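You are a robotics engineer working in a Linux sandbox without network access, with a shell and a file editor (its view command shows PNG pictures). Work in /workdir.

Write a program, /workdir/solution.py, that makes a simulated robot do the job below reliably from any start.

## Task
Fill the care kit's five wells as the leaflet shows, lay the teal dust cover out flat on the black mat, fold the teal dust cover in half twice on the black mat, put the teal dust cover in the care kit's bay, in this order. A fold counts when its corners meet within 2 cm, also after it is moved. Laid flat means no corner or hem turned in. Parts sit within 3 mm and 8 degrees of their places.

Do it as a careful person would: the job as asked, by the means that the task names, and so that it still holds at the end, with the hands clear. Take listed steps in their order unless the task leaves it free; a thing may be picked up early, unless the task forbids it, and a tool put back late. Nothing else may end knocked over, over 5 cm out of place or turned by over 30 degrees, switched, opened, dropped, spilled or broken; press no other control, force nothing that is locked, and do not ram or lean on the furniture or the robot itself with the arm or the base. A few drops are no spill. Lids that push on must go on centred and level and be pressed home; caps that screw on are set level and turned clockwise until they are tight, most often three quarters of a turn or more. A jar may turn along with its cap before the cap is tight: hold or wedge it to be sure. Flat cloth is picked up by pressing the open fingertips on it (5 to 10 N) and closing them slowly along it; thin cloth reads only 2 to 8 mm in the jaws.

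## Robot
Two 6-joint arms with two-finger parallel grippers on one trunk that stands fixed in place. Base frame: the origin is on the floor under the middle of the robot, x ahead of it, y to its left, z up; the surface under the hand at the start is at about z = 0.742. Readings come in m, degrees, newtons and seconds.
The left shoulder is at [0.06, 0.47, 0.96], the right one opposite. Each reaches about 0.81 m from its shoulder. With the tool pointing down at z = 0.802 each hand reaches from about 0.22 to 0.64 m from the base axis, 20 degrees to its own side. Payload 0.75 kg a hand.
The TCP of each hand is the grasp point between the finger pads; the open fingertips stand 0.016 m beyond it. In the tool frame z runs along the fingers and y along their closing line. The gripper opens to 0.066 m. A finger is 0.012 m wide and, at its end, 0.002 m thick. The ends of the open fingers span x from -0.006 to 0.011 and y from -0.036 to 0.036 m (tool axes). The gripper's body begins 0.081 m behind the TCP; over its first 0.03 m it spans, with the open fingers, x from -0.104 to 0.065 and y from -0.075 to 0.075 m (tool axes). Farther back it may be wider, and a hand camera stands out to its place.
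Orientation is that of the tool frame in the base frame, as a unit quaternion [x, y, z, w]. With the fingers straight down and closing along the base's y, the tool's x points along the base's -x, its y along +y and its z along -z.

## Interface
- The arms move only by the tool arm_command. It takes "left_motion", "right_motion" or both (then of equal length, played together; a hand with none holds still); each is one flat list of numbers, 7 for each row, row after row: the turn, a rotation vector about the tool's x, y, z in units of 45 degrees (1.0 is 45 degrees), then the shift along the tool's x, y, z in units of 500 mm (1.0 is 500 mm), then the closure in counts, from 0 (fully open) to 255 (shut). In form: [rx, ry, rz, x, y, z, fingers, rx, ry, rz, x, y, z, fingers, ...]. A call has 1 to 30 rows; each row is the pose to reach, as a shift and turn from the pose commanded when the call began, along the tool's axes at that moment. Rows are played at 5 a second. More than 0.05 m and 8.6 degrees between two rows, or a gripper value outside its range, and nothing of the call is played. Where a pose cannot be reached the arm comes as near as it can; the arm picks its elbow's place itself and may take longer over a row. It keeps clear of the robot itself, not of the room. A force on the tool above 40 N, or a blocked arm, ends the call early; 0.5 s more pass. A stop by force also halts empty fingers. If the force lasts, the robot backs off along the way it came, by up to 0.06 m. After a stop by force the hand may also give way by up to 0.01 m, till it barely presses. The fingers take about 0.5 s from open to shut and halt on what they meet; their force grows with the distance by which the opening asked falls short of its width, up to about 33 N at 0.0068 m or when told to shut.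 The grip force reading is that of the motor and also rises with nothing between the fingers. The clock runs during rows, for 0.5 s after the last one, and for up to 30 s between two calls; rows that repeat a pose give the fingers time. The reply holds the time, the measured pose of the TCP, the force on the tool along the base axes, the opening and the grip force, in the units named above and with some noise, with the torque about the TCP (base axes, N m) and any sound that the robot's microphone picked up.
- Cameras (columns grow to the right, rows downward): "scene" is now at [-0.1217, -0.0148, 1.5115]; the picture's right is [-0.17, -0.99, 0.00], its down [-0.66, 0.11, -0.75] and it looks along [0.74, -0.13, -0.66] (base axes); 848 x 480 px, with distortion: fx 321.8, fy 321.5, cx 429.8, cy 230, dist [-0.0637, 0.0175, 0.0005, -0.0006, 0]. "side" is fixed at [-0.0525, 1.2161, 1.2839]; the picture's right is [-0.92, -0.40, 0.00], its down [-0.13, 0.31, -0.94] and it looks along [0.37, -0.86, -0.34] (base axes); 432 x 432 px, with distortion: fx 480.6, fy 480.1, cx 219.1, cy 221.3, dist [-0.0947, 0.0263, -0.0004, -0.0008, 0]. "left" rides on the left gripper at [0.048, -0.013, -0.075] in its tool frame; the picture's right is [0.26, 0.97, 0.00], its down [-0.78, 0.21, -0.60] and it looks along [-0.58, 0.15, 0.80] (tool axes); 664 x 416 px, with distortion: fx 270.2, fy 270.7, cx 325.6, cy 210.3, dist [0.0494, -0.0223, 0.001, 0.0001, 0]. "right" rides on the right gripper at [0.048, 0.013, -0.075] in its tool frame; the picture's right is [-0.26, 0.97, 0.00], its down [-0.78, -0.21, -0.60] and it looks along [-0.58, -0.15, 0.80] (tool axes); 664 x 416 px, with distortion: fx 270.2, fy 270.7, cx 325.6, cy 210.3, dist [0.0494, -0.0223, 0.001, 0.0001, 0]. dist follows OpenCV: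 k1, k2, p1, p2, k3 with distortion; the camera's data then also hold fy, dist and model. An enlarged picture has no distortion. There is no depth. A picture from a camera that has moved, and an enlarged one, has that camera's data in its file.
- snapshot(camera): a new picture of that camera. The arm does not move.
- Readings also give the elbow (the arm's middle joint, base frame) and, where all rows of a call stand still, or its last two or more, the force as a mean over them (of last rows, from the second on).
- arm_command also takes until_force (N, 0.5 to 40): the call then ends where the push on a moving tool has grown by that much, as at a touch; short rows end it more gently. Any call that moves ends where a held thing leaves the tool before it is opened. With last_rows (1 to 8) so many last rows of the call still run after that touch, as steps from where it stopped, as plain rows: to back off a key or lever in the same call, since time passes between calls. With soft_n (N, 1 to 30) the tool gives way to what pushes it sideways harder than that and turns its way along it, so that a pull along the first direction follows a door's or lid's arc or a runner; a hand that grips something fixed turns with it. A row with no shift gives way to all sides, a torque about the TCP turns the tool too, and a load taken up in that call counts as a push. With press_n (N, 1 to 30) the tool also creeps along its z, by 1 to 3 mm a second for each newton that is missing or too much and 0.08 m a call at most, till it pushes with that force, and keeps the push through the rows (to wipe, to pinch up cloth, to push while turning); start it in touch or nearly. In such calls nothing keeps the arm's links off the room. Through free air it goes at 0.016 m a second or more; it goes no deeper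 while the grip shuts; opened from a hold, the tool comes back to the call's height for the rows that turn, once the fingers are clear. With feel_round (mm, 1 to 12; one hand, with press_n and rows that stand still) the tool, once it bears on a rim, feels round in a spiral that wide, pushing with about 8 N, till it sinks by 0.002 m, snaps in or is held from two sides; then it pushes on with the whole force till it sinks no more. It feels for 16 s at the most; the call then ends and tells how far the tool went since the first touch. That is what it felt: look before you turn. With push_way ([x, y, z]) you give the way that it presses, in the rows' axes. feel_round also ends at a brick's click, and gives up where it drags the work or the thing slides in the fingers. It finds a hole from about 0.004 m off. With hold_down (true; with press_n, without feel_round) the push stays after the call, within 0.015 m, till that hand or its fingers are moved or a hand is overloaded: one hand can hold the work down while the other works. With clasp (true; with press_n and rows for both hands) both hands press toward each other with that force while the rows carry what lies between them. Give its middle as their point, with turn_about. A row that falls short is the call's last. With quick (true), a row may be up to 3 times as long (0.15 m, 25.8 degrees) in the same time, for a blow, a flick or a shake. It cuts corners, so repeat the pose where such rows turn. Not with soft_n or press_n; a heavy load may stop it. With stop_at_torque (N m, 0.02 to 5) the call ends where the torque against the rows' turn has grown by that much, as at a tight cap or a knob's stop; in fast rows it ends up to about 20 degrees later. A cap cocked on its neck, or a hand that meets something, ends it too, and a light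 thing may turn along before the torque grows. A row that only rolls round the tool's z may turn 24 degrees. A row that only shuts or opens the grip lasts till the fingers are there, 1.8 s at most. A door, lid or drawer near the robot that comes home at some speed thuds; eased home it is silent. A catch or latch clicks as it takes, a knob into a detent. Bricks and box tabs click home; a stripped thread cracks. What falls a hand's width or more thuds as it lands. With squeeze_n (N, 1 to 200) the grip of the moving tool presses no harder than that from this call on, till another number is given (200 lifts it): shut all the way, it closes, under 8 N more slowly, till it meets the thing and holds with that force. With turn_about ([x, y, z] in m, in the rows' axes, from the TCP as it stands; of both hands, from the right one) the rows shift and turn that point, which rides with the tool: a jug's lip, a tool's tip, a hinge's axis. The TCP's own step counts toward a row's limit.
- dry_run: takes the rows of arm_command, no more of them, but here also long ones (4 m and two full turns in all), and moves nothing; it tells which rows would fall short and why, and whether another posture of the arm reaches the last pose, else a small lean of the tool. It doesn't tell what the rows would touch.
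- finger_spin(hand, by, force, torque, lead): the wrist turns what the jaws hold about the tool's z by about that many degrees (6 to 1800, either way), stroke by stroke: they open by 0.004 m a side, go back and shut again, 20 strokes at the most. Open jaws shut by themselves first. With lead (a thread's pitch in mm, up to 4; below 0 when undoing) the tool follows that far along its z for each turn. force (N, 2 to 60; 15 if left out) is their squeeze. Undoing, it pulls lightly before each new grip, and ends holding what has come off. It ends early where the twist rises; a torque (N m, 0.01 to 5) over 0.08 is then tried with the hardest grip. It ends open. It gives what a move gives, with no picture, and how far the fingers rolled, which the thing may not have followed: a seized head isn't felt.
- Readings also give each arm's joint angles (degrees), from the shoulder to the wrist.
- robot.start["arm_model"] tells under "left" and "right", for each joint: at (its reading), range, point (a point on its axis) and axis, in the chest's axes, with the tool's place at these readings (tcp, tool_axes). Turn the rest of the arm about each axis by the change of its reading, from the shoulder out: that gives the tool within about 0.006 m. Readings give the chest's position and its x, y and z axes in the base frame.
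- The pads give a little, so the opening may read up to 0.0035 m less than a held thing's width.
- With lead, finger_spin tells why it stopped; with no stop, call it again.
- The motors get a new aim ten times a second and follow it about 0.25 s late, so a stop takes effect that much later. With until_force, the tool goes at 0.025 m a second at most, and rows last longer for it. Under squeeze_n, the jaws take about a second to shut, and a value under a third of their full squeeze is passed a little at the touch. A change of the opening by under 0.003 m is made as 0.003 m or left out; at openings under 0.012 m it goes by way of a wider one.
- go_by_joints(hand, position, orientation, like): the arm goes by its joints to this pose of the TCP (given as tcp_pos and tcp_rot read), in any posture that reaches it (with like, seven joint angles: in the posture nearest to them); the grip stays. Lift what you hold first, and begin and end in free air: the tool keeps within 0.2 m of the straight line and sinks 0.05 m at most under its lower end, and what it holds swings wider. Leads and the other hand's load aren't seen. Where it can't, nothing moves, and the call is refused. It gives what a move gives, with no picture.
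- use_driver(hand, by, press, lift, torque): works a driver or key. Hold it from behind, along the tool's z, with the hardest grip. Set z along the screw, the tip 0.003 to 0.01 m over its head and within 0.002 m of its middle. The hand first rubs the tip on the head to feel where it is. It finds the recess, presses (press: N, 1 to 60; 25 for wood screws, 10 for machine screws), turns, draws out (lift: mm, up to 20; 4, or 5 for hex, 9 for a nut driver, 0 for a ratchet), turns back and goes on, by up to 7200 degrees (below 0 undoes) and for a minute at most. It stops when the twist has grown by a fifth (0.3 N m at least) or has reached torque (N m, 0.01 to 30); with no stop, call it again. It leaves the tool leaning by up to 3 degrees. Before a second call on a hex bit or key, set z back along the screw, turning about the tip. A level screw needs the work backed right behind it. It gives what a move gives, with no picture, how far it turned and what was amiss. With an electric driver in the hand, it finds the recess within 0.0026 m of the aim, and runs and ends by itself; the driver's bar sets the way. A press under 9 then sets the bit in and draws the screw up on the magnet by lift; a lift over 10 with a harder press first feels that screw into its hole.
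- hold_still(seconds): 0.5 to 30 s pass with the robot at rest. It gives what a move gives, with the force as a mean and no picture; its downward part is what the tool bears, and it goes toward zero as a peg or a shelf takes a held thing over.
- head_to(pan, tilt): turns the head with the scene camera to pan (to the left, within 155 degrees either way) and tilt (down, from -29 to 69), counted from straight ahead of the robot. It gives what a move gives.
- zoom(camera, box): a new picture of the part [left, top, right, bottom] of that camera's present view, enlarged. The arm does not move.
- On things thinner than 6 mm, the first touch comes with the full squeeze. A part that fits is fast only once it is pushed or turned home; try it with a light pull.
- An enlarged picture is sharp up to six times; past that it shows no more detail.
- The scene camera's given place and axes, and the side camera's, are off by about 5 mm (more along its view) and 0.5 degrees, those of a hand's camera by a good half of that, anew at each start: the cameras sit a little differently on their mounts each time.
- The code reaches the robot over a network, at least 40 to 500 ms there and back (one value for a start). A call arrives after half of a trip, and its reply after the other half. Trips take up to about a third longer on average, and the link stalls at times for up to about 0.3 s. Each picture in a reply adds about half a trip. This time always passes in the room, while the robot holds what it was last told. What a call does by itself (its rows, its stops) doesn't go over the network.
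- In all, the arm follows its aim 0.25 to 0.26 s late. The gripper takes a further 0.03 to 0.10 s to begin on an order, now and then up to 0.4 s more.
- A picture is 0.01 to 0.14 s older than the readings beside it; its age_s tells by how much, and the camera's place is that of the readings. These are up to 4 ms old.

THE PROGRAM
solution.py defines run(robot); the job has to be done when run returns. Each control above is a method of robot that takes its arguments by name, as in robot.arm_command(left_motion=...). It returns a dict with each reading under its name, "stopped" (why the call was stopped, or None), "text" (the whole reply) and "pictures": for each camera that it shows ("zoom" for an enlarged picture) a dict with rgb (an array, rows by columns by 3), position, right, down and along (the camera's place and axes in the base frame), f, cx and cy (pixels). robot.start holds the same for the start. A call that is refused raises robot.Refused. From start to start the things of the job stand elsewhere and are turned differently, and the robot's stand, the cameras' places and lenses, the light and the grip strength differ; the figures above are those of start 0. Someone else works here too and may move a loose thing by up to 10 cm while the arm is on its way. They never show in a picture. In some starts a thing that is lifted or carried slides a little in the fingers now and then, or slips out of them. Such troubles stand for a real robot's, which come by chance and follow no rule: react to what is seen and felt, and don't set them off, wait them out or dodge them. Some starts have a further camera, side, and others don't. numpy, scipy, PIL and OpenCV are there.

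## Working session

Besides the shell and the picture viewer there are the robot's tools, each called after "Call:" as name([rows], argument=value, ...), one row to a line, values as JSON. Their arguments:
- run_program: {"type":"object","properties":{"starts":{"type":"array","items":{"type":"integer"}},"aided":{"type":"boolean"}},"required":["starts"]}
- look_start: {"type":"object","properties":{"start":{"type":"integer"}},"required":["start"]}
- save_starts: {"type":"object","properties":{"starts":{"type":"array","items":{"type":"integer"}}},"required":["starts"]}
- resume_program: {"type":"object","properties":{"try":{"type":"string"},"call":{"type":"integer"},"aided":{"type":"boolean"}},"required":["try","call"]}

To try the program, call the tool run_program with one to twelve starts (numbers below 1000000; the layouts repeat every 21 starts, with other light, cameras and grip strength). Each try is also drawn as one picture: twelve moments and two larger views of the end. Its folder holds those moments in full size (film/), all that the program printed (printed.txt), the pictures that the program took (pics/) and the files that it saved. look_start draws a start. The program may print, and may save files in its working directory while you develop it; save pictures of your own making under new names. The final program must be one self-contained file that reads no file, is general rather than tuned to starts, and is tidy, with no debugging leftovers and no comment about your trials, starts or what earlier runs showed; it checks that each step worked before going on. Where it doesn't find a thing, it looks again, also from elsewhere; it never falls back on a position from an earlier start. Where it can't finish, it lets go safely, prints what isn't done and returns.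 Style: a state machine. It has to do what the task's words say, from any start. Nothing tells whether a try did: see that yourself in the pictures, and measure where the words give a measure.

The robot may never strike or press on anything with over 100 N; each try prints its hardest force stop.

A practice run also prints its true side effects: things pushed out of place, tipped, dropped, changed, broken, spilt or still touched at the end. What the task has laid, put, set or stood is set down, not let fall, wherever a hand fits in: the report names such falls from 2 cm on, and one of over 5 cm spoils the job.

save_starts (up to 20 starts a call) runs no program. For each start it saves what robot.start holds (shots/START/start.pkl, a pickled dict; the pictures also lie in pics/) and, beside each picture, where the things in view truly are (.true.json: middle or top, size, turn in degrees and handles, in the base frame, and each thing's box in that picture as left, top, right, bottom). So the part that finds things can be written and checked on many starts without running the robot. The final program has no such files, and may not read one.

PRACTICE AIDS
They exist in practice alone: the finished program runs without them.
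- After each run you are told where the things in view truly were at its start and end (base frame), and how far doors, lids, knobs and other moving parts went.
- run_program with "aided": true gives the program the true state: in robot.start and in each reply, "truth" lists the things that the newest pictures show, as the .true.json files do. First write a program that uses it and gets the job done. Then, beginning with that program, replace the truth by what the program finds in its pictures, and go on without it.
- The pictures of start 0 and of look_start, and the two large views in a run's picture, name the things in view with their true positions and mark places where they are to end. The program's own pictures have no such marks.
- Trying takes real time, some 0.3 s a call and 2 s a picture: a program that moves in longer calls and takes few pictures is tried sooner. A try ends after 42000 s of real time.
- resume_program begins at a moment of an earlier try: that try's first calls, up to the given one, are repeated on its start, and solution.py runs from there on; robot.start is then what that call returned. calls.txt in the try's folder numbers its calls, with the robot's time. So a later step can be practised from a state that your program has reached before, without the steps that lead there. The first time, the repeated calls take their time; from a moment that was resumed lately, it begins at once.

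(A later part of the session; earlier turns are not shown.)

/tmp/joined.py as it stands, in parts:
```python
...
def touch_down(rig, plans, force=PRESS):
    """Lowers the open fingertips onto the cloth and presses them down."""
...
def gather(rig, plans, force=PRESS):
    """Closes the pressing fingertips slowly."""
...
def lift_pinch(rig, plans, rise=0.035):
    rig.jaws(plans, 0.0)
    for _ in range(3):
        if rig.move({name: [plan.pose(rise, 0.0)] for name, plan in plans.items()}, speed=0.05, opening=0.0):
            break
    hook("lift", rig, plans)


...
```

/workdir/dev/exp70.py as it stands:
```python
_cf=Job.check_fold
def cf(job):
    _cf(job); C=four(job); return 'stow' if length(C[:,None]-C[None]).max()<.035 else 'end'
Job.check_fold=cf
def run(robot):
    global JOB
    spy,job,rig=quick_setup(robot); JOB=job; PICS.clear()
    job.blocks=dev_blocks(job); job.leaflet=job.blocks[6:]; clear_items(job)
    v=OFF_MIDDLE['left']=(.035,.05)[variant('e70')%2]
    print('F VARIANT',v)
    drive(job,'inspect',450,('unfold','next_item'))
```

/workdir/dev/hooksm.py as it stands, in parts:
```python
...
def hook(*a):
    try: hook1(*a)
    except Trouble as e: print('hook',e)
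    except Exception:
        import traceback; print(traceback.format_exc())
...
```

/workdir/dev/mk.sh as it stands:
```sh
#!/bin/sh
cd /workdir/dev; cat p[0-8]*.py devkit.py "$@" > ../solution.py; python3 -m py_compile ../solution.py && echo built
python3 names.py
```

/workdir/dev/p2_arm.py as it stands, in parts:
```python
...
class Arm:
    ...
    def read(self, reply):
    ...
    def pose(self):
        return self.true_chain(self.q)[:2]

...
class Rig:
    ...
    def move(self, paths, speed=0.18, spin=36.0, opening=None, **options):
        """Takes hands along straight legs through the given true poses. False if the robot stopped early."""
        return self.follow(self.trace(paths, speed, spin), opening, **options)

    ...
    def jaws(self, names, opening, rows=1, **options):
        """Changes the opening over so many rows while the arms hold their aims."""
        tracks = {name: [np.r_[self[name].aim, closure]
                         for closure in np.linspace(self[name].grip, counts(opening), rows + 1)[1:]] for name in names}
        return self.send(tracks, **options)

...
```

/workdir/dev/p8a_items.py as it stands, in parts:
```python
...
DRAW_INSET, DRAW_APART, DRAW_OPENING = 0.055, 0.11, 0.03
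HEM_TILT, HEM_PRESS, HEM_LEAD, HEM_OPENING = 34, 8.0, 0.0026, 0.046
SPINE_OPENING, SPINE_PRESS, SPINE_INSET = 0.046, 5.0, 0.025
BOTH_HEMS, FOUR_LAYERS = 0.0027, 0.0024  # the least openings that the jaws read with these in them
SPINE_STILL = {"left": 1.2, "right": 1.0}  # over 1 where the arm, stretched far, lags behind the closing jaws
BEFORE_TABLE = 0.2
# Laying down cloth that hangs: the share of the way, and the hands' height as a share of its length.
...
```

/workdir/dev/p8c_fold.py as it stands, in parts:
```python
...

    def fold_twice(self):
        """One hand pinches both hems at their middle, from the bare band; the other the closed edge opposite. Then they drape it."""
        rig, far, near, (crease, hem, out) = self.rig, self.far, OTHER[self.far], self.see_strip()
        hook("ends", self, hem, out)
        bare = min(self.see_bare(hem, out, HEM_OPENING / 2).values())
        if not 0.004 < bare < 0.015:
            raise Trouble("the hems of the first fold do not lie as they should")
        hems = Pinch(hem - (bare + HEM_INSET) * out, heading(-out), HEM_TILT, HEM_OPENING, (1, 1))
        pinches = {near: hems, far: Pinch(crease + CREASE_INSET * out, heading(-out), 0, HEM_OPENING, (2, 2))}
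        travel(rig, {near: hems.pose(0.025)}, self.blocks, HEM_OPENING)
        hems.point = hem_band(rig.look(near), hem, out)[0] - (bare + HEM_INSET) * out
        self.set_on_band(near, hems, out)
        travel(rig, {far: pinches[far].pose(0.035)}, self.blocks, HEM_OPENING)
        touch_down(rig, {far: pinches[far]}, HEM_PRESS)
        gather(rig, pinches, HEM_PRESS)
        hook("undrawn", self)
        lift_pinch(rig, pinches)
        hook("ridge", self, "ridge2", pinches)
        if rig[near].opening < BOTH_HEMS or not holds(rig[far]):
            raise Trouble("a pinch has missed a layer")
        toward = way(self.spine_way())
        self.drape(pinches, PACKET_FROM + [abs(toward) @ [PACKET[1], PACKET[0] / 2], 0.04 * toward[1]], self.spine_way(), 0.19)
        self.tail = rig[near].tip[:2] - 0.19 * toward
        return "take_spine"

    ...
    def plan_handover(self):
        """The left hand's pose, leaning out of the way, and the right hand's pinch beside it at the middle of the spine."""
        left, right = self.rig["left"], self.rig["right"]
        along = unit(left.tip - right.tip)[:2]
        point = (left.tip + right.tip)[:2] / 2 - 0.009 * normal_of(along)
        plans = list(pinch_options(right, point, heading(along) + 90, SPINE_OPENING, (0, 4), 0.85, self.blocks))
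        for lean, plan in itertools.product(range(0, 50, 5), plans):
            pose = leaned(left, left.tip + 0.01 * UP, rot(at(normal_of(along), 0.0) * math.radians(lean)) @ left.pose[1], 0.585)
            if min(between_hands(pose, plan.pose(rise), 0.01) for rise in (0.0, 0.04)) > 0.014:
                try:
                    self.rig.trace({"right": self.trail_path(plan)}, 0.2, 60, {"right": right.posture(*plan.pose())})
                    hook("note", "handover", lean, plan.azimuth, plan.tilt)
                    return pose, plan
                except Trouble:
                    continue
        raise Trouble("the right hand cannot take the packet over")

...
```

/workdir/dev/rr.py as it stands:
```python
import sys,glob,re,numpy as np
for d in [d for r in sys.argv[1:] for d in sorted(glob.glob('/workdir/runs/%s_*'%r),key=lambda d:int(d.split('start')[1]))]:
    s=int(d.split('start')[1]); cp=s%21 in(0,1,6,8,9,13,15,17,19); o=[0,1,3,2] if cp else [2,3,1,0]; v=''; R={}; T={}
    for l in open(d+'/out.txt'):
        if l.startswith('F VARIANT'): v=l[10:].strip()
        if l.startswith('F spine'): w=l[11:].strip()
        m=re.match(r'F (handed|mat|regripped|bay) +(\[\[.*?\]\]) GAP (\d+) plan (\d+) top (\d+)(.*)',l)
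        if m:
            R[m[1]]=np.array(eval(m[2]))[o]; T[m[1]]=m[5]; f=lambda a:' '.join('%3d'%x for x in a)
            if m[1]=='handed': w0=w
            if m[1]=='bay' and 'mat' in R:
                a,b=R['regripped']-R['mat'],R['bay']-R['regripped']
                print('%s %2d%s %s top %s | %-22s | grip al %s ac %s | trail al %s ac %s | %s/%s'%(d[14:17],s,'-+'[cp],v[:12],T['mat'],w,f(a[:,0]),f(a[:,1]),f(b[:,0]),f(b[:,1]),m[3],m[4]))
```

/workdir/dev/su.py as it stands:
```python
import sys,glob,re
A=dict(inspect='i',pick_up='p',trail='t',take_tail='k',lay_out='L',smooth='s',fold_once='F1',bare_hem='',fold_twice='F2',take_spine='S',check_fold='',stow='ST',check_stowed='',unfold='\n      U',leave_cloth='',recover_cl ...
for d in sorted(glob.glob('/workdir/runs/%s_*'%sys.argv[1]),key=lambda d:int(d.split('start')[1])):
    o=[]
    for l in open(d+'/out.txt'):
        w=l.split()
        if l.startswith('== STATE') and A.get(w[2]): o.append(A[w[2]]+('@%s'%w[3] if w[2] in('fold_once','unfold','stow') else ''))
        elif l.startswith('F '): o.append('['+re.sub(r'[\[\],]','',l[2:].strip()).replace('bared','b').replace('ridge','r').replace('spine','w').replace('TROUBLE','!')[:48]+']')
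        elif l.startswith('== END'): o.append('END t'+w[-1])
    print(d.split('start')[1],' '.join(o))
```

```bash
cd /workdir/dev && python3 su.py 140 | cut -c1-900
```

```text
42 i p t k L i L i L i s i s i F1@302 [r 2.4 2.4] [b 13 9] F2 [b 12 10] [r2 2.0 4.4] S [w 4.0] [seen mat 22.5] 
      U@357 t k L i i p t k L i L i i L i L i s i s i F1@508 [r 2.4 2.4] [b 0 0] [b 8 7] F2 [b 9 8] [r2 2.0 4.0] S [w 3.6] [seen mat 36.3] 
      U@578 t k L i p t k L i L [SLIP lay_out the load slipped out of the fingers] rc t k L i L i L [SLIP lay_out the load slipped out of the fingers] rc t k L i L i s i F1@755 [r 2.4 2.4] [b 10 5] [b 10 5] [b 10 6] F2 [b 8 6] [r2 2.4 2.4] S [w 4.0] [seen mat 28.7] 
      U@827 t k L i L i p t k L i L i L i p t k L i i L i L i [CAPPED] END t2462.6
43 i p t k L i L i s i F1@263 [r 2.0 2.0] [b 0 0] [b 6 5] [b 7 7] F2 [b 7 7] [r2 2.0 3.6] S [w 8.0] [seen mat 14.3] ST@342 [w 2.8] [seen bay 18.4] 
      U@357 t k L i L i L i p t k L i L i L i L i s i F1@506 [r 2.0 2.0] [b 0 0] [b 8 5] [b 9 7] F2 [b 8 7] [r2 1.8 3.6] S [w 4.0] [seen mat 11.6] ST@574 [w 11.0] [seen bay 10.2] END t1253.7
44 SEARCH [! grasp the grease tub is no longer where it was] RI SEARCH [! search the grease tub is not in sight] RI [SLIP deliver the grease gun has slipped] RI SEARCH SEARCH [! grasp the grease tub is no longer where it was] RI SEARCH i p t k L i L i s i F1@357 [r 2.0 2.1] [b 0 0] [b 8 12] F2 [b 10 11] [r2 3.0 2.0] S [w 4.4] [seen mat 11.1] ST@435 [w 10.4] [seen bay 17.4] END t950.7
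45 i p t k L i L i s i F1@277 [r 2.1 2.1] [b 0 0] [b 6 6] [b 8 8] F2 [b 7 7] [r2 3.6 4.2] S [w 4.2] [seen mat 10.7] ST@354 [w 9.9] [seen bay 7.0] END t681.6
46 [! grasp the grease tub is no longer where it was] RI i p t k L i L i L i L i s i F1@323 [r 2.0 2.0] [b 0 0] [b 8 8] F2 [b 9 9] [r2 3.7 2.0] S [w 4.1] [seen mat 7.8] ST@383 [w 8.2] [seen bay 11.3] END t855.7
47 [! plan_item no hand can take the grease tub wher] RI i p t k L i L i i L i s i F1@315 [r 2.4 2.1] [b 0 0] [b 6 7] F2 [b 7 7] [r2 3.2 2.4] S [w 4.2] [seen mat 6.3] ST@379 [w 10.1] [seen bay 17.0] END t874.2
48 i p t k L i L i s i F1@268 [r 2.2 2.5] [b 11 21] F2 [b 14 18] [r2 2.0 2.5] S [w 6.7] [seen mat 42.0] 
      U@332 t k i p t k i p t k L i L i L i p t k L i L i L i L i L i s i s i F1@544 [r 2.5 2.2] [b 0 0] [b 8 4] [b 9 8] F2 [b 9 9] [r2 3.1 3.6] S [w 3.6] [seen mat 14.6] ST@611 [w 10.1] [seen bay 14.5] END t1372.2
49 i p t k L i L i s i F1@278 [r 2.6 2.2] [b 0 0] [b 4 8] [b 6 9] F2 [b 7 8] [r2 4.4 1.9] S [w 4.4] [seen mat 13.3] ST@350 [w 10.7] [seen bay 14.4] END t737.1
50 i p t k L i L i L [SLIP lay_out the load slipped out of the fingers] rc t k L i L [SLIP lay_out the load slipped out of the fingers] rc t k L i L i L i s i s i F1@372 [r 2.2 2.2] [b 0 0] [b 4 4] [b 7 7] F2 [b 8 7] [r2 2.0 2.2] [! fold_twice a pinch has missed a layer] 
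      U@422 t k L i p t k L i L i L i L i L i L i p t k L i L i L i L i L i L i p t k L i L i L i p t k L i L i L i L i L i L i s i s i p t k L i L i L i i p t k L i L i L i L i L i L i s i s i p t k L i [CAPPED] END t2498.9
51 [! grasp the grease tub does not stand as it did] RI i p t k L i L i L i s i F1@303 [r 2.0 2.2] [b 0 0] [b 6 6] [b 7 7] F2 [b 8 7] [r2 2.2 3.4] S [w 3.1] [seen mat 12.6] ST@366 [w 6.4] [seen bay 23.1] 
      U@381 t k L i L i p t k L i L i i i L i L i p t k L i L i L i s i F1@596 [r 2.5 2.0] [b 4 0] [b 6 4] [b 8 7] F2 [b 8 7] [r2 2.2 3.4] S [w 4.5] [seen mat 14.6] ST@667 [w 2.8] [seen bay 23.9] 
      U@682 t k L i L i L i s i F1@756 [r 2.2 2.2] [b 15 13] F2 [b 14 14] [r2 2.0 2.2] [! fold_twice a pinch has missed a layer] 
      U@788 t k L i L i p t k L i L i s i F1@897 [r 2.0 2.0] [b 0 0] [b 9 9] F2 [b 10 11] [r2 2.2 3.6] S [w 4.8] [seen mat 16.0] ST@966 [w 3.1] [seen bay 31.3] 
      U@981 t k L i L i L i s i F1@1050 [r 2.2 2.0] [b 0 0] [b 6 6] [b 8 9] F2 [b 9 8] [r2 2.2 3.1] S [w 4.2] [seen mat 15.1] ST@1110 [w 2.8] [seen bay 22.1] 
      U@1125 [CAPPED] END t2573.3
52 i p t k L i p t k L i L i i p t k L i L i L i s i F1@364 [r 2.1 2.5] [b 0 0] [b 9 8] F2 [b 9 9] [r2 3.6 2.1] S [w 4.2] [seen mat 8.8] ST@429 [w 10.9] [seen bay 11.2] END t953.6
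55 i p t k L i L i L i L i s i F1@309 [r 2.2 2.2] [b 4 0] [b 6 5] [b 7 7] F2 [b 6 6] [r2 2.0 4.1] S [w 4.0] [seen mat 11.9] ST@370 [w 4.0] [seen bay 49.5] 
      U@385 t k L i L i L i p t k L i i L i L i L i s i s i F1@555 [r 2.2 2.2] [b 0 0] [b 8 8] F2 [b 8 7] [r2 2.0 3.1] S [w 4.1] [seen mat 15.4] ST@621 [w 9.5] [seen bay 31.9] 
      U@636 t k L i L i p t k L i L i s i F1@749 [r 2.2 2.2] [b 0 0] [b 6 7] [b 7 8] F2 [b 8 8] [r2 2.0 2.3] [! fold_twice a pinch has missed a layer] 
      U@790 t k L i L i L i L i L i s i F1@897 [r 2.3 2.3] [b 0 0] [b 0 0] [b 7 10] F2 [b 8 9] [r2 7.9 3.8] S [w 4.0] [seen mat 10.1] ST@974 [w 5.0] [seen bay 20.1] 
      U@989 t k L i p t k L i L i L i [CAPPED] END t2381.2
```

```bash
cd /workdir/dev && cp p8c_fold.py p8c_fold.bak155 && python3 - <<'E'
def sub(f,a,b):
    s=open(f).read(); assert s.count(a)==1,(f,a,s.count(a)); open(f,'w').write(s.replace(a,b))
sub('p8c_fold.py','''        lift_pinch(rig, pinches)
        hook("ridge", self, "ridge2", pinches)
''','''        lift_pinch(rig, pinches)
        hook("ridge", self, "ridge2", pinches)
        if rig[near].opening < BOTH_HEMS:
            self.pinch_deeper(pinches, near)
            hook("ridge", self, "ridge2", pinches)
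''')
sub('p8c_fold.py','''    def fold_twice(self):
''','''    def pinch_deeper(self, pinches, name):
        """Sets the ridge down again, and this hand gathers some more into it, to get the lower layer too."""
        rig = self.rig
        rig.move({hand: [plan.pose(0.003, 0.0)] for hand, plan in pinches.items()}, 0.05)
        pinches[name].opening = DEEPER_OPENING
        rig.jaws([name], DEEPER_OPENING, 5)
        touch_down(rig, {name: pinches[name]}, HEM_PRESS)
        gather(rig, {name: pinches[name]}, HEM_PRESS)
        lift_pinch(rig, pinches)

    def fold_twice(self):
''')
sub('p8c_fold.py','SPINE_OPENING, (0, 4), 0.85, self.blocks)','SPINE_OPENING, (0, 4), HANDOVER_STILL[self.far], self.blocks)')
sub('p8a_items.py','HEM_TILT, HEM_PRESS, HEM_LEAD, HEM_OPENING = 34, 8.0, 0.0026, 0.046','HEM_TILT, HEM_PRESS, HEM_LEAD, HEM_OPENING, DEEPER_OPENING = 34, 8.0, 0.0026, 0.046, 0.024')
sub('p8a_items.py','''SPINE_STILL = {"left": 1.2, "right": 1.0}  # over 1 where the arm, stretched far, lags behind the closing jaws
''','''# How still the finger on the packet is kept: over 1 where the arm, stretched far, lags behind the closing jaws.
HANDOVER_STILL, SPINE_STILL = {"left": 1.15, "right": 0.85}, {"left": 1.2, "right": 1.0}
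''')
E
mv p8c_fold.bak155 bak155_p8c.txt; sed -i "s/v=OFF_MIDDLE\['left'\]=(.035,.05)/v=OFF_MIDDLE['left']=(.035,.028)/" exp70.py; ./mk.sh hooksm.py exp70.py
```

```text
built
undefined []
```

Call:
run_program(starts=[0,6,8,9,13,15,19,21,27,29,34,1], aided=true)

```text
start 0: the program ran to its end; ended at 368 s after 149 calls; force stops 0; side effects: none; picture: runs/156_start0/film.png
truly, at the start (base frame, m): small grease tub middle [0.309, 0.429, 0.764], turned 64.0 degrees; oil dropper bottle middle [0.455, 0.404, 0.789], turned -153.0 degrees; spare tap tube middle [0.472, 0.466, 0.784], turned -106.0 degrees; push grease gun middle [0.605, 0.455, 0.789], turned 47.0 degrees; fuse vial middle [0.557, 0.459, 0.768], turned -100.0 degrees; teal dust cover middle [0.506, 0.051, 0.767], its own corners [[0.529, 0.1, 0.743], [0.612, 0.043, 0.744], [0.464, 0.088, 0.779], [0.361, 0.024, 0.743]], 18% lying open; black mat top [0.48, 0.12, 0.742], turned -90.0 degrees; care kit's bay top [0.515, -0.275, 0.744], turned -90.0 degrees; care kit case middle [0.482, -0.275, 0.757], turned -90.0 degrees
truly, at the end (base frame, m): small grease tub middle [0.329, 0.593, 0.764], turned 47.0 degrees; oil dropper bottle middle [0.456, 0.579, 0.789], turned -144.0 degrees; spare tap tube middle [0.49, 0.639, 0.751], turned -5.0 degrees; push grease gun middle [0.623, 0.617, 0.753], turned -13.0 degrees; fuse vial middle [0.573, 0.531, 0.748], turned -19.0 degrees; teal dust cover middle [0.429, 0.005, 0.749], its own corners [[0.288, -0.022, 0.75], [0.312, 0.034, 0.743], [0.314, 0.024, 0.748], [0.302, -0.01, 0.745]], 27% lying open; black mat top [0.48, 0.12, 0.742], turned -90.0 degrees; care kit's bay top [0.515, -0.275, 0.744], turned -90.0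 degrees

start 6: the program ran to its end; ended at 389 s after 167 calls; force stops 1, the hardest at 40 N; side effects: none; picture: runs/156_start6/film.png
truly, at the start (base frame, m): small grease tub middle [0.476, 0.448, 0.764], turned -158.0 degrees; oil dropper bottle middle [0.375, 0.445, 0.789], turned -63.0 degrees; spare tap tube middle [0.349, 0.532, 0.784], turned -112.0 degrees; push grease gun middle [0.523, 0.556, 0.789], turned 86.0 degrees; fuse vial middle [0.319, 0.467, 0.768], turned -177.0 degrees; teal dust cover middle [0.497, 0.111, 0.766], its own corners [[0.535, 0.154, 0.743], [0.608, 0.08, 0.745], [0.532, 0.127, 0.809], [0.351, 0.154, 0.743]], 18% lying open; black mat top [0.48, 0.12, 0.742], turned -90.0 degrees; care kit's bay top [0.515, -0.275, 0.744], turned -90.0 degrees; care kit case middle [0.482, -0.275, 0.757], turned -90.0 degrees
truly, at the end (base frame, m): small grease tub middle [0.479, 0.597, 0.764], turned -167.0 degrees; oil dropper bottle middle [0.381, 0.571, 0.789], turned -75.0 degrees; spare tap tube middle [0.352, 0.583, 0.751], turned 168.0 degrees; push grease gun middle [0.523, 0.556, 0.789], turned 86.0 degrees; fuse vial middle [0.306, 0.497, 0.748], turned -171.0 degrees; teal dust cover middle [0.509, -0.285, 0.749], its own corners [[0.445, -0.175, 0.745], [0.44, -0.176, 0.746], [0.434, -0.175, 0.746], [0.434, -0.195, 0.749]], 26% lying open; black mat top [0.48, 0.12, 0.742], turned -90.0 degrees; care kit's bay top [0.515, -0.275, 0.744], turned -90.0 degrees; care kit case middle [0.482, -0.275, 0.757], turned -90.0 degrees

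start 8: the program ran to its end; ended at 405 s after 173 calls; force stops 0; side effects: kit taps on the floor; picture: runs/156_start8/film.png
truly, at the start (base frame, m): small grease tub middle [0.52, 0.424, 0.764], turned 115.0 degrees; oil dropper bottle middle [0.527, 0.607, 0.789], turned 139.0 degrees; spare tap tube middle [0.408, 0.506, 0.784], turned -101.0 degrees; push grease gun middle [0.63, 0.427, 0.789], turned -6.0 degrees; fuse vial middle [0.553, 0.512, 0.768], turned 47.0 degrees; teal dust cover middle [0.485, 0.129, 0.768], its own corners [[0.519, 0.183, 0.743], [0.6, 0.113, 0.743], [0.461, 0.187, 0.775], [0.324, 0.165, 0.743]], 23% lying open; black mat top [0.48, 0.12, 0.742], turned -90.0 degrees; care kit's bay top [0.515, -0.275, 0.744], turned -90.0 degrees; care kit case middle [0.482, -0.275, 0.757], turned -90.0 degrees
truly, at the end (base frame, m): small grease tub middle [0.516, 0.596, 0.764], turned 126.0 degrees; oil dropper bottle middle [0.532, 0.633, 0.789], turned 126.0 degrees; spare tap tube middle [-0.824, -0.249, 0.011], turned 31.0 degrees; push grease gun middle [0.619, 0.621, 0.754], turned 10.0 degrees; fuse vial middle [0.556, 0.591, 0.748], turned -6.0 degrees; teal dust cover middle [0.505, -0.294, 0.749], its own corners [[0.428, -0.191, 0.745], [0.428, -0.19, 0.747], [0.424, -0.19, 0.748], [0.428, -0.204, 0.75]], 25% lying open; black mat top [0.48, 0.12, 0.742], turned -90.0 degrees; care kit's bay top [0.516, -0.277, 0.744], turned -90.0 degrees; care kit case middle [0.483, -0.277, 0.757], turned -90.0 degrees

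start 9: the program ran to its end; ended at 385 s after 156 calls; force stops 0; side effects: none; picture: runs/156_start9/film.png
truly, at the start (base frame, m): small grease tub middle [0.562, 0.521, 0.764], turned -133.0 degrees; oil dropper bottle middle [0.638, 0.433, 0.789], turned -114.0 degrees; spare tap tube middle [0.364, 0.471, 0.784], turned -114.0 degrees; push grease gun middle [0.297, 0.509, 0.789], turned -42.0 degrees; fuse vial middle [0.58, 0.452, 0.768], turned -174.0 degrees; teal dust cover middle [0.523, 0.168, 0.766], its own corners [[0.565, 0.214, 0.743], [0.634, 0.138, 0.743], [0.53, 0.21, 0.81], [0.359, 0.206, 0.743]], 21% lying open; black mat top [0.48, 0.12, 0.742], turned -90.0 degrees; care kit's bay top [0.515, -0.275, 0.744], turned -90.0 degrees; care kit case middle [0.482, -0.275, 0.757], turned -90.0 degrees
truly, at the end (base frame, m): small grease tub middle [0.562, 0.599, 0.764], turned -128.0 degrees; oil dropper bottle middle [0.642, 0.576, 0.789], turned -110.0 degrees; spare tap tube middle [0.335, 0.559, 0.751], turned -29.0 degrees; push grease gun middle [0.32, 0.597, 0.754], turned -22.0 degrees; fuse vial middle [0.586, 0.492, 0.748], turned 176.0 degrees; teal dust cover middle [0.501, -0.306, 0.75], its own corners [[0.408, -0.221, 0.745], [0.408, -0.218, 0.748], [0.408, -0.219, 0.752], [0.41, -0.233, 0.752]], 23% lying open; black mat top [0.48, 0.12, 0.742], turned -90.0 degrees; care kit's bay top [0.516, -0.277, 0.744], turned -90.0 degrees; care kit case middle [0.483, -0.277, 0.757], turned -90.0 degrees

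start 13: the program ran to its end; ended at 410 s after 192 calls; force stops 0; side effects: none; picture: runs/156_start13/film.png
truly, at the start (base frame, m): small grease tub middle [0.448, 0.451, 0.764], turned -99.0 degrees; oil dropper bottle middle [0.595, 0.437, 0.789], turned -134.0 degrees; spare tap tube middle [0.376, 0.465, 0.784], turned -88.0 degrees; push grease gun middle [0.296, 0.527, 0.789], turned -120.0 degrees; fuse vial middle [0.546, 0.397, 0.768], turned -160.0 degrees; teal dust cover middle [0.494, 0.182, 0.765], its own corners [[0.528, 0.222, 0.743], [0.587, 0.145, 0.747], [0.503, 0.224, 0.805], [0.339, 0.209, 0.743]], 19% lying open; black mat top [0.48, 0.12, 0.742], turned -90.0 degrees; care kit's bay top [0.515, -0.275, 0.744], turned -90.0 degrees; care kit case middle [0.482, -0.275, 0.757], turned -90.0 degrees
truly, at the end (base frame, m): small grease tub middle [0.446, 0.592, 0.764], turned -89.0 degrees; oil dropper bottle middle [0.591, 0.579, 0.789], turned -134.0 degrees; spare tap tube middle [0.406, 0.597, 0.751], turned -28.0 degrees; push grease gun middle [0.334, 0.604, 0.754], turned -33.0 degrees; fuse vial middle [0.549, 0.5, 0.748], turned -169.0 degrees; teal dust cover middle [0.501, -0.3, 0.75], its own corners [[0.41, -0.216, 0.745], [0.41, -0.209, 0.75], [0.409, -0.208, 0.752], [0.409, -0.223, 0.75]], 24% lying open; black mat top [0.48, 0.12, 0.742], turned -90.0 degrees; care kit's bay top [0.516, -0.278, 0.744], turned -91.0 degrees; care kit case middle [0.483, -0.278, 0.757], turned -91.0 degrees

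start 15: the program ran to its end; ended at 452 s after 163 calls; force stops 0; side effects: kit cover is still touched; picture: runs/156_start15/film.png
truly, at the start (base frame, m): small grease tub middle [0.478, 0.512, 0.764], turned -47.0 degrees; oil dropper bottle middle [0.58, 0.491, 0.789], turned 86.0 degrees; spare tap tube middle [0.395, 0.416, 0.784], turned -75.0 degrees; push grease gun middle [0.324, 0.458, 0.789], turned -50.0 degrees; fuse vial middle [0.472, 0.428, 0.768], turned 49.0 degrees; teal dust cover middle [0.471, 0.042, 0.766], its own corners [[0.495, 0.092, 0.743], [0.583, 0.058, 0.743], [0.425, 0.012, 0.779], [0.32, -0.015, 0.743]], 20% lying open; black mat top [0.48, 0.12, 0.742], turned -90.0 degrees; care kit's bay top [0.515, -0.275, 0.744], turned -90.0 degrees; care kit case middle [0.482, -0.275, 0.757], turned -90.0 degrees
truly, at the end (base frame, m): small grease tub middle [0.47, 0.598, 0.764], turned -48.0 degrees; oil dropper bottle middle [0.575, 0.582, 0.789], turned 105.0 degrees; spare tap tube middle [0.385, 0.606, 0.751], turned -174.0 degrees; push grease gun middle [0.318, 0.617, 0.754], turned 5.0 degrees; fuse vial middle [0.44, 0.476, 0.748], turned 165.0 degrees; teal dust cover middle [0.456, 0.162, 0.751], its own corners [[0.532, 0.421, 0.745], [0.3, 0.25, 0.776], [0.507, -0.078, 0.782], [0.346, 0.074, 0.743]], 51% lying open; black mat top [0.48, 0.12, 0.742], turned -90.0 degrees; care kit's bay top [0.515, -0.275, 0.744], turned -90.0 degrees; care kit case middle [0.482, -0.275, 0.757], turned -90.0 degrees; care kit leaflet middle [0.833, 0.217, 0.873], turned -88.0 degrees

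start 19: the program ran to its end; ended at 384 s after 196 calls; force stops 0; side effects: none; picture: runs/156_start19/film.png
truly, at the start (base frame, m): small grease tub middle [0.446, 0.438, 0.764], turned 120.0 degrees; oil dropper bottle middle [0.554, 0.47, 0.789], turned -43.0 degrees; spare tap tube middle [0.388, 0.504, 0.784], turned -91.0 degrees; push grease gun middle [0.296, 0.484, 0.789], turned -16.0 degrees; fuse vial middle [0.341, 0.549, 0.768], turned 14.0 degrees; teal dust cover middle [0.533, 0.155, 0.767], its own corners [[0.57, 0.204, 0.743], [0.64, 0.137, 0.744], [0.549, 0.209, 0.81], [0.371, 0.154, 0.743]], 20% lying open; black mat top [0.48, 0.12, 0.742], turned -90.0 degrees; care kit's bay top [0.515, -0.275, 0.744], turned -90.0 degrees; care kit case middle [0.482, -0.275, 0.757], turned -90.0 degrees
truly, at the end (base frame, m): small grease tub middle [0.446, 0.592, 0.764], turned 109.0 degrees; oil dropper bottle middle [0.555, 0.581, 0.789], turned -38.0 degrees; spare tap tube middle [0.466, 0.644, 0.751], turned 46.0 degrees; push grease gun middle [0.3, 0.56, 0.754], turned 0.0 degrees; fuse vial middle [0.34, 0.579, 0.748], turned 1.0 degrees; teal dust cover middle [0.496, -0.303, 0.749], its own corners [[0.409, -0.211, 0.745], [0.411, -0.209, 0.747], [0.406, -0.212, 0.755], [0.406, -0.222, 0.753]], 24% lying open; black mat top [0.48, 0.12, 0.742], turned -90.0 degrees; care kit's bay top [0.516, -0.278, 0.744], turned -91.0 degrees; care kit case middle [0.483, -0.278, 0.757], turned -91.0 degrees

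start 21: the program ran to its end; ended at 558 s after 270 calls; force stops 0; side effects: none; picture: runs/156_start21/film.png
truly, at the start (base frame, m): small grease tub middle [0.309, 0.429, 0.764], turned 64.0 degrees; oil dropper bottle middle [0.455, 0.404, 0.789], turned -153.0 degrees; spare tap tube middle [0.472, 0.466, 0.784], turned -106.0 degrees; push grease gun middle [0.605, 0.455, 0.789], turned 47.0 degrees; fuse vial middle [0.557, 0.459, 0.768], turned -100.0 degrees; teal dust cover middle [0.506, 0.051, 0.767], its own corners [[0.529, 0.1, 0.743], [0.612, 0.043, 0.744], [0.464, 0.088, 0.779], [0.361, 0.024, 0.743]], 18% lying open; black mat top [0.48, 0.12, 0.742], turned -90.0 degrees; care kit's bay top [0.515, -0.275, 0.744], turned -90.0 degrees; care kit case middle [0.482, -0.275, 0.757], turned -90.0 degrees
truly, at the end (base frame, m): small grease tub middle [0.312, 0.593, 0.764], turned 66.0 degrees; oil dropper bottle middle [0.483, 0.588, 0.757], turned 161.0 degrees; spare tap tube middle [0.552, 0.522, 0.751], turned 166.0 degrees; push grease gun middle [0.674, 0.545, 0.754], turned 180.0 degrees; fuse vial middle [0.569, 0.493, 0.748], turned -6.0 degrees; teal dust cover middle [0.502, -0.306, 0.752], its own corners [[0.405, -0.218, 0.756], [0.41, -0.222, 0.745], [0.404, -0.254, 0.751], [0.412, -0.217, 0.758]], 24% lying open; black mat top [0.48, 0.12, 0.742], turned -90.0 degrees; care kit's bay top [0.515, -0.276, 0.744], turned -90.0 degrees; care kit case middle [0.482, -0.276, 0.757], turned -90.0 degrees

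start 27: the program ran to its end; ended at 417 s after 205 calls; force stops 0; side effects: none; picture: runs/156_start27/film.png
truly, at the start (base frame, m): small grease tub middle [0.476, 0.448, 0.764], turned -158.0 degrees; oil dropper bottle middle [0.375, 0.445, 0.789], turned -63.0 degrees; spare tap tube middle [0.349, 0.532, 0.784], turned -112.0 degrees; push grease gun middle [0.523, 0.556, 0.789], turned 86.0 degrees; fuse vial middle [0.319, 0.467, 0.768], turned -177.0 degrees; teal dust cover middle [0.497, 0.111, 0.766], its own corners [[0.535, 0.154, 0.743], [0.608, 0.08, 0.745], [0.532, 0.127, 0.809], [0.351, 0.154, 0.743]], 18% lying open; black mat top [0.48, 0.12, 0.742], turned -90.0 degrees; care kit's bay top [0.515, -0.275, 0.744], turned -90.0 degrees; care kit case middle [0.482, -0.275, 0.757], turned -90.0 degrees
truly, at the end (base frame, m): small grease tub middle [0.481, 0.595, 0.764], turned -160.0 degrees; oil dropper bottle middle [0.378, 0.574, 0.789], turned -84.0 degrees; spare tap tube middle [0.337, 0.607, 0.751], turned 167.0 degrees; push grease gun middle [0.523, 0.556, 0.789], turned 86.0 degrees; fuse vial middle [0.311, 0.502, 0.748], turned -171.0 degrees; teal dust cover middle [0.51, -0.291, 0.751], its own corners [[0.465, -0.187, 0.745], [0.434, -0.185, 0.747], [0.429, -0.186, 0.747], [0.426, -0.207, 0.747]], 24% lying open; black mat top [0.48, 0.12, 0.742], turned -90.0 degrees; care kit's bay top [0.516, -0.278, 0.744], turned -90.0 degrees; care kit case middle [0.483, -0.278, 0.757], turned -90.0 degrees

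start 29: the program ran to its end; ended at 416 s after 207 calls; force stops 1, the hardest at 41 N; side effects: none; picture: runs/156_start29/film.png
truly, at the start (base frame, m): small grease tub middle [0.52, 0.424, 0.764], turned 115.0 degrees; oil dropper bottle middle [0.527, 0.607, 0.789], turned 139.0 degrees; spare tap tube middle [0.408, 0.506, 0.784], turned -101.0 degrees; push grease gun middle [0.63, 0.427, 0.789], turned -6.0 degrees; fuse vial middle [0.553, 0.512, 0.768], turned 47.0 degrees; teal dust cover middle [0.485, 0.129, 0.768], its own corners [[0.519, 0.183, 0.743], [0.6, 0.113, 0.743], [0.461, 0.187, 0.775], [0.324, 0.165, 0.743]], 23% lying open; care kit's bay top [0.515, -0.275, 0.744], turned -90.0 degrees; care kit case middle [0.482, -0.275, 0.757], turned -90.0 degrees
truly, at the end (base frame, m): small grease tub middle [0.522, 0.595, 0.764], turned 105.0 degrees; oil dropper bottle middle [0.527, 0.636, 0.789], turned 140.0 degrees; spare tap tube middle [0.424, 0.613, 0.751], turned 165.0 degrees; push grease gun middle [0.597, 0.592, 0.754], turned 127.0 degrees; fuse vial middle [0.566, 0.624, 0.748], turned -44.0 degrees; teal dust cover middle [0.509, -0.304, 0.754], its own corners [[0.425, -0.212, 0.745], [0.428, -0.204, 0.749], [0.42, -0.205, 0.749], [0.421, -0.229, 0.752]], 23% lying open; black mat top [0.48, 0.12, 0.742], turned -90.0 degrees; care kit's bay top [0.516, -0.277, 0.744], turned -90.0 degrees; care kit case middle [0.483, -0.277, 0.757], turned -90.0 degrees

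start 34: the program ran to its end; ended at 373 s after 197 calls; force stops 0; side effects: none; picture: runs/156_start34/film.png
truly, at the start (base frame, m): small grease tub middle [0.448, 0.451, 0.764], turned -99.0 degrees; oil dropper bottle middle [0.595, 0.437, 0.789], turned -134.0 degrees; spare tap tube middle [0.376, 0.465, 0.784], turned -88.0 degrees; push grease gun middle [0.296, 0.527, 0.789], turned -120.0 degrees; fuse vial middle [0.546, 0.397, 0.768], turned -160.0 degrees; teal dust cover middle [0.494, 0.182, 0.765], its own corners [[0.528, 0.222, 0.743], [0.587, 0.145, 0.747], [0.503, 0.224, 0.805], [0.339, 0.209, 0.743]], 19% lying open; black mat top [0.48, 0.12, 0.742], turned -90.0 degrees; care kit's bay top [0.515, -0.275, 0.744], turned -90.0 degrees; care kit case middle [0.482, -0.275, 0.757], turned -90.0 degrees
truly, at the end (base frame, m): small grease tub middle [0.443, 0.594, 0.764], turned -95.0 degrees; oil dropper bottle middle [0.587, 0.579, 0.789], turned -133.0 degrees; spare tap tube middle [0.367, 0.608, 0.75], turned -171.0 degrees; push grease gun middle [0.317, 0.624, 0.754], turned 157.0 degrees; fuse vial middle [0.543, 0.48, 0.748], turned -172.0 degrees; teal dust cover middle [0.501, -0.303, 0.75], its own corners [[0.419, -0.203, 0.75], [0.417, -0.203, 0.745], [0.408, -0.232, 0.75], [0.417, -0.203, 0.753]], 23% lying open; black mat top [0.48, 0.12, 0.742], turned -90.0 degrees; care kit's bay top [0.516, -0.277, 0.744], turned -90.0 degrees; care kit case middle [0.483, -0.277, 0.757], turned -90.0 degrees

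start 1: the program ran to its end; ended at 379 s after 170 calls; force stops 0; side effects: none; picture: runs/156_start1/film.png
truly, at the start (base frame, m): small grease tub middle [0.551, 0.331, 0.765], turned -171.0 degrees; oil dropper bottle middle [0.507, 0.396, 0.789], turned 150.0 degrees; spare tap tube middle [0.313, 0.494, 0.784], turned -66.0 degrees; push grease gun middle [0.388, 0.386, 0.789], turned -175.0 degrees; fuse vial middle [0.573, 0.502, 0.768], turned -5.0 degrees; teal dust cover middle [0.497, 0.06, 0.762], its own corners [[0.512, 0.115, 0.743], [0.608, 0.097, 0.743], [0.414, 0.062, 0.754], [0.345, 0.026, 0.743]], 21% lying open; black mat top [0.48, 0.07, 0.742], turned -90.0 degrees; care kit's bay top [0.515, -0.325, 0.744], turned -90.0 degrees; care kit case middle [0.482, -0.325, 0.757], turned -90.0 degrees
truly, at the end (base frame, m): small grease tub middle [0.547, 0.546, 0.764], turned -171.0 degrees; oil dropper bottle middle [0.506, 0.534, 0.789], turned 144.0 degrees; spare tap tube middle [0.313, 0.494, 0.784], turned -66.0 degrees; push grease gun middle [0.38, 0.57, 0.754], turned -178.0 degrees; fuse vial middle [0.582, 0.522, 0.768], turned -70.0 degrees; teal dust cover middle [0.51, -0.339, 0.75], its own corners [[0.427, -0.241, 0.745], [0.429, -0.238, 0.746], [0.43, -0.237, 0.748], [0.434, -0.252, 0.759]], 24% lying open; black mat top [0.48, 0.07, 0.742], turned -90.0 degrees; care kit's bay top [0.516, -0.327, 0.744], turned -90.0 degrees; care kit case middle [0.483, -0.326, 0.757], turned -90.0 degrees
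```

```bash
cd /workdir/dev; python3 rr.py 156; for s in 0 6 8 9 13 15 19 21 27 29 34 1; do echo "== $s"; grep "^F VAR\|^F ridge2\|^F draped\|^F mat\|^F bay\|^F seen\|TROUBLE\|SLIP" ../runs/156_start$s/out.txt | cut -c1-150; done
```

```text
156  1+ 0.028 top 28 | w 8.6 tip [-12, 8, 6]  | grip al   4  -1  -1  -2 ac  -1   0   0   0 | trail al   4  -2  -1  -1 ac   4   4  -3  -4 | 20/16
156  6+ 0.035 top 24 | w 10.0 tip [-7, 3, 7]  | grip al   5  -2  -2  -2 ac   1   1  -1  -1 | trail al   7  -1  -2  -2 ac  -5   3   1   1 | 23/23
156  8+ 0.035 top 26 | w 9.6 tip [-7, 3, 7]   | grip al   5  -2  -2  -2 ac   0   2  -1  -1 | trail al   5   0  -1  -5 ac   1   3  -2  -2 | 15/15
156  9+ 0.035 top 39 | w 7.2 tip [-8, 3, 6]   | grip al   2   0  -1  -2 ac   2   0  -1  -2 | trail al   7  -3  -2  -3 ac   2   2  -3  -1 | 16/15
156 13+ 0.028 top 20 | w 2.9 tip [-13, 9, 7]  | grip al   1  -1   0   0 ac  -1   1   0   0 | trail al   2   1   0  -3 ac  -1  -2   0   3 | 15/15
156 19+ 0.028 top 21 | w 5.6 tip [-10, 5, 7]  | grip al   3  -1  -2  -2 ac  -1   1   0   0 | trail al   4   2  -2  -3 ac   3   2  -3  -2 | 15/14
156 21+ 0.035 top 27 | w 5.9 tip [-9, 3, 4]   | grip al  15  -4  -6  -5 ac  -9   4   3   3 | trail al  12  -2  -1  -9 ac   6   1  -2  -6 | 38/38
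156 27+ 0.028 top 21 | w 10.9 tip [-8, 5, 6]  | grip al   1  -1   0   0 ac   0  -1   0   1 | trail al  12  -2  -4  -5 ac -12  -5  -7  25 | 44/44
156 29+ 0.028 top 38 | w 8.5 tip [-11, 7, 6]  | grip al   4  -1  -2  -2 ac   0   1   0   0 | trail al   3  -1  -1  -1 ac   4   1  -4  -2 | 26/26
156 34+ 0.035 top 33 | w 9.3 tip [-11, 7, 6]  | grip al   4   0  -3  -2 ac   0   1   0  -1 | trail al  16  -2  -2 -10 ac  -3   3   0   2 | 31/31
== 0
F VARIANT 0.028
F ridge2   ridge-wise [-5, 15, 11, 18] cross [189, 176, -176, -200] z [1, 2, 19, 1] [1.9, 2.1]
F ridge2   ridge-wise [-6, 14, 23, 31] cross [190, 177, -161, -185] z [1, 2, 19, 1] [1.9, 2.7]
F draped   [[-5, 21, 6], [10, -15, 3], [-10, 27, 1], [5, -32, 8]] GAP 61 plan 61 top 32 
F mat      [[-3, 20, 6], [8, -14, 3], [-10, 27, 1], [5, -32, 8]] GAP 61 plan 61 top 42 
F seen 52
== 6
F VARIANT 0.035
F ridge2   ridge-wise [-4, 4, -9, 6] cross [195, 199, -200, -197] z [3, 1, 3, 1] [1.9, 3.4]
F draped   [[-1, 2, 7], [-3, -9, 1], [2, 6, 1], [1, 1, 3]] GAP 16 plan 16 top 28 
F mat      [[3, 0, 6], [-2, -8, 1], [-1, 7, 1], [0, 2, 3]] GAP 15 plan 15 top 24 
F seen 13
F bay      [[15, -4, 7], [-5, -4, 4], [-5, 7, 3], [-4, 2, 4]] GAP 23 plan 23 top 32 from bay [-78, 96]
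F seen 21
== 8
F VARIANT 0.035
F ridge2   ridge-wise [-4, 5, 2, 5] cross [196, 199, -194, -200] z [3, 1, 3, 1] [1.9, 3.4]
F draped   [[-1, 0, 6], [-2, -8, 3], [4, 4, 1], [-1, 3, 3]] GAP 14 plan 13 top 28 
F mat      [[0, 0, 6], [-2, -8, 3], [4, 4, 1], [-1, 4, 3]] GAP 14 plan 13 top 26 
F seen 10
F bay      [[10, 1, 8], [-4, -3, 6], [-3, 1, 3], [-4, 1, 5]] GAP 15 plan 15 top 36 from bay [-90, 82]
F seen 15
== 9
F VARIANT 0.035
F ridge2   ridge-wise [-1, 7, -2, 0] cross [194, 195, -194, -199] z [4, 3, 3, 1] [2.2, 3.6]
F draped   [[-2, -1, 6], [-1, -4, 5], [4, 1, 1], [-2, 4, 2]] GAP 8 plan 8 top 29 
F mat      [[1, -2, 7], [-1, -3, 5], [3, 2, 1], [-2, 3, 2]] GAP 8 plan 7 top 39 
F seen 4
F bay      [[10, 2, 10], [-4, -1, 10], [-2, -1, 3], [-5, -1, 6]] GAP 16 plan 15 top 52 from bay [-108, 53]
F seen 17
== 13
F VARIANT 0.028
F ridge2   ridge-wise [2, 3, 1, 11] cross [191, 200, -200, -201] z [4, 2, 7, 1] [2.1, 3.1]
F draped   [[2, 1, 8], [-5, 0, 7], [7, -2, 1], [-5, 0, 5]] GAP 13 plan 12 top 31 
F mat      [[6, 2, 7], [-6, 0, 7], [5, -2, 1], [-5, 0, 5]] GAP 13 plan 12 top 20 
F seen 14
F bay      [[9, 0, 8], [-6, -1, 10], [2, 1, 3], [-5, 0, 8]] GAP 15 plan 15 top 48 from bay [-108, 61]
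F seen 17
== 15
F VARIANT 0.035
== 19
F VARIANT 0.028
F ridge2   ridge-wise [-3, 1, 1, 2] cross [196, 197, -196, -199] z [6, 5, 6, 4] [3.0, 3.3]
F draped   [[2, -4, 8], [-2, -5, 7], [1, 3, 1], [-1, 6, 2]] GAP 12 plan 11 top 29 
F mat      [[2, -4, 8], [-2, -5, 6], [2, 3, 1], [-1, 6, 2]] GAP 12 plan 11 top 21 
F seen 6
F bay      [[9, -2, 11], [-1, -2, 13], [-3, 1, 3], [-5, 3, 5]] GAP 15 plan 14 top 41 from bay [-109, 63]
F seen 15
== 21
F VARIANT 0.035
F ridge2   ridge-wise [4, 7, 2, 11] cross [197, 199, -184, -197] z [4, 1, 10, 3] [1.9, 3.0]
F draped   [[-1, -1, 20], [-5, -1, 16], [10, 6, 9], [-4, -3, 11]] GAP 18 plan 16 top 31 
F mat      [[-1, -1, 19], [-5, -1, 15], [8, 5, 10], [-3, -4, 13]] GAP 15 plan 14 top 27 
F seen 8
F bay      [[26, -4, 9], [-11, 4, 16], [-6, 2, 3], [-10, -3, 14]] GAP 38 plan 38 top 61 from bay [-108, 50]
F seen 37
== 27
F VARIANT 0.028
F ridge2   ridge-wise [-6, 2, 0, 4] cross [197, 198, -197, -201] z [3, 1, 3, 1] [2.6, 3.5]
F draped   [[0, 0, 7], [-2, -4, 4], [4, 1, 1], [-2, 2, 3]] GAP 9 plan 8 top 26 
F mat      [[3, -1, 6], [-2, -3, 3], [1, 1, 1], [-2, 3, 3]] GAP 7 plan 6 top 21 
F seen 7
F bay      [[16, -13, 5], [-5, -9, 5], [-4, 27, 3], [-6, -4, 5]] GAP 44 plan 44 top 46 from bay [-78, 85]
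F seen 22
== 29
F VARIANT 0.028
F ridge2   ridge-wise [0, 9, 5, 6] cross [196, 198, -195, -201] z [5, 1, 3, 1] [2.1, 4.3]
F draped   [[3, -5, 8], [-3, -7, 4], [5, 3, 1], [-5, 8, 4]] GAP 16 plan 15 top 27 
F mat      [[10, -6, 7], [-5, -6, 4], [2, 3, 1], [-6, 8, 4]] GAP 22 plan 21 top 38 
F seen 16
F bay      [[17, -2, 10], [-7, -4, 7], [-1, 1, 3], [-9, 4, 7]] GAP 26 plan 26 top 65 from bay [-94, 63]
F seen 25
== 34
F VARIANT 0.035
F ridge2   ridge-wise [-2, 0, 4, 7] cross [197, 199, -191, -198] z [3, 1, 10, 1] [2.1, 3.7]
F draped   [[1, -4, 7], [-5, -2, 7], [6, 1, 1], [-2, 4, 5]] GAP 13 plan 12 top 30 
F mat      [[2, -4, 7], [-5, -2, 7], [5, 1, 1], [-2, 4, 5]] GAP 12 plan 11 top 33 
F seen 8
F bay      [[22, -7, 8], [-7, 2, 11], [-7, 2, 3], [-7, 4, 8]] GAP 31 plan 31 top 49 from bay [-101, 66]
F seen 34
== 1
F VARIANT 0.028
F ridge2   ridge-wise [-3, 5, -2, 3] cross [189, 197, -196, -198] z [12, 1, 3, 1] [1.9, 3.4]
F draped   [[1, 1, 15], [-2, -4, 3], [3, 1, 1], [-2, 2, 2]] GAP 14 plan 7 top 29 
F mat      [[2, 1, 16], [-2, -4, 3], [2, 1, 1], [-2, 2, 2]] GAP 15 plan 6 top 28 
F seen 12
F bay      [[10, 4, 17], [-5, 0, 6], [-1, -3, 3], [-4, -1, 4]] GAP 20 plan 16 top 42 from bay [-87, 84]
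F seen 17
```

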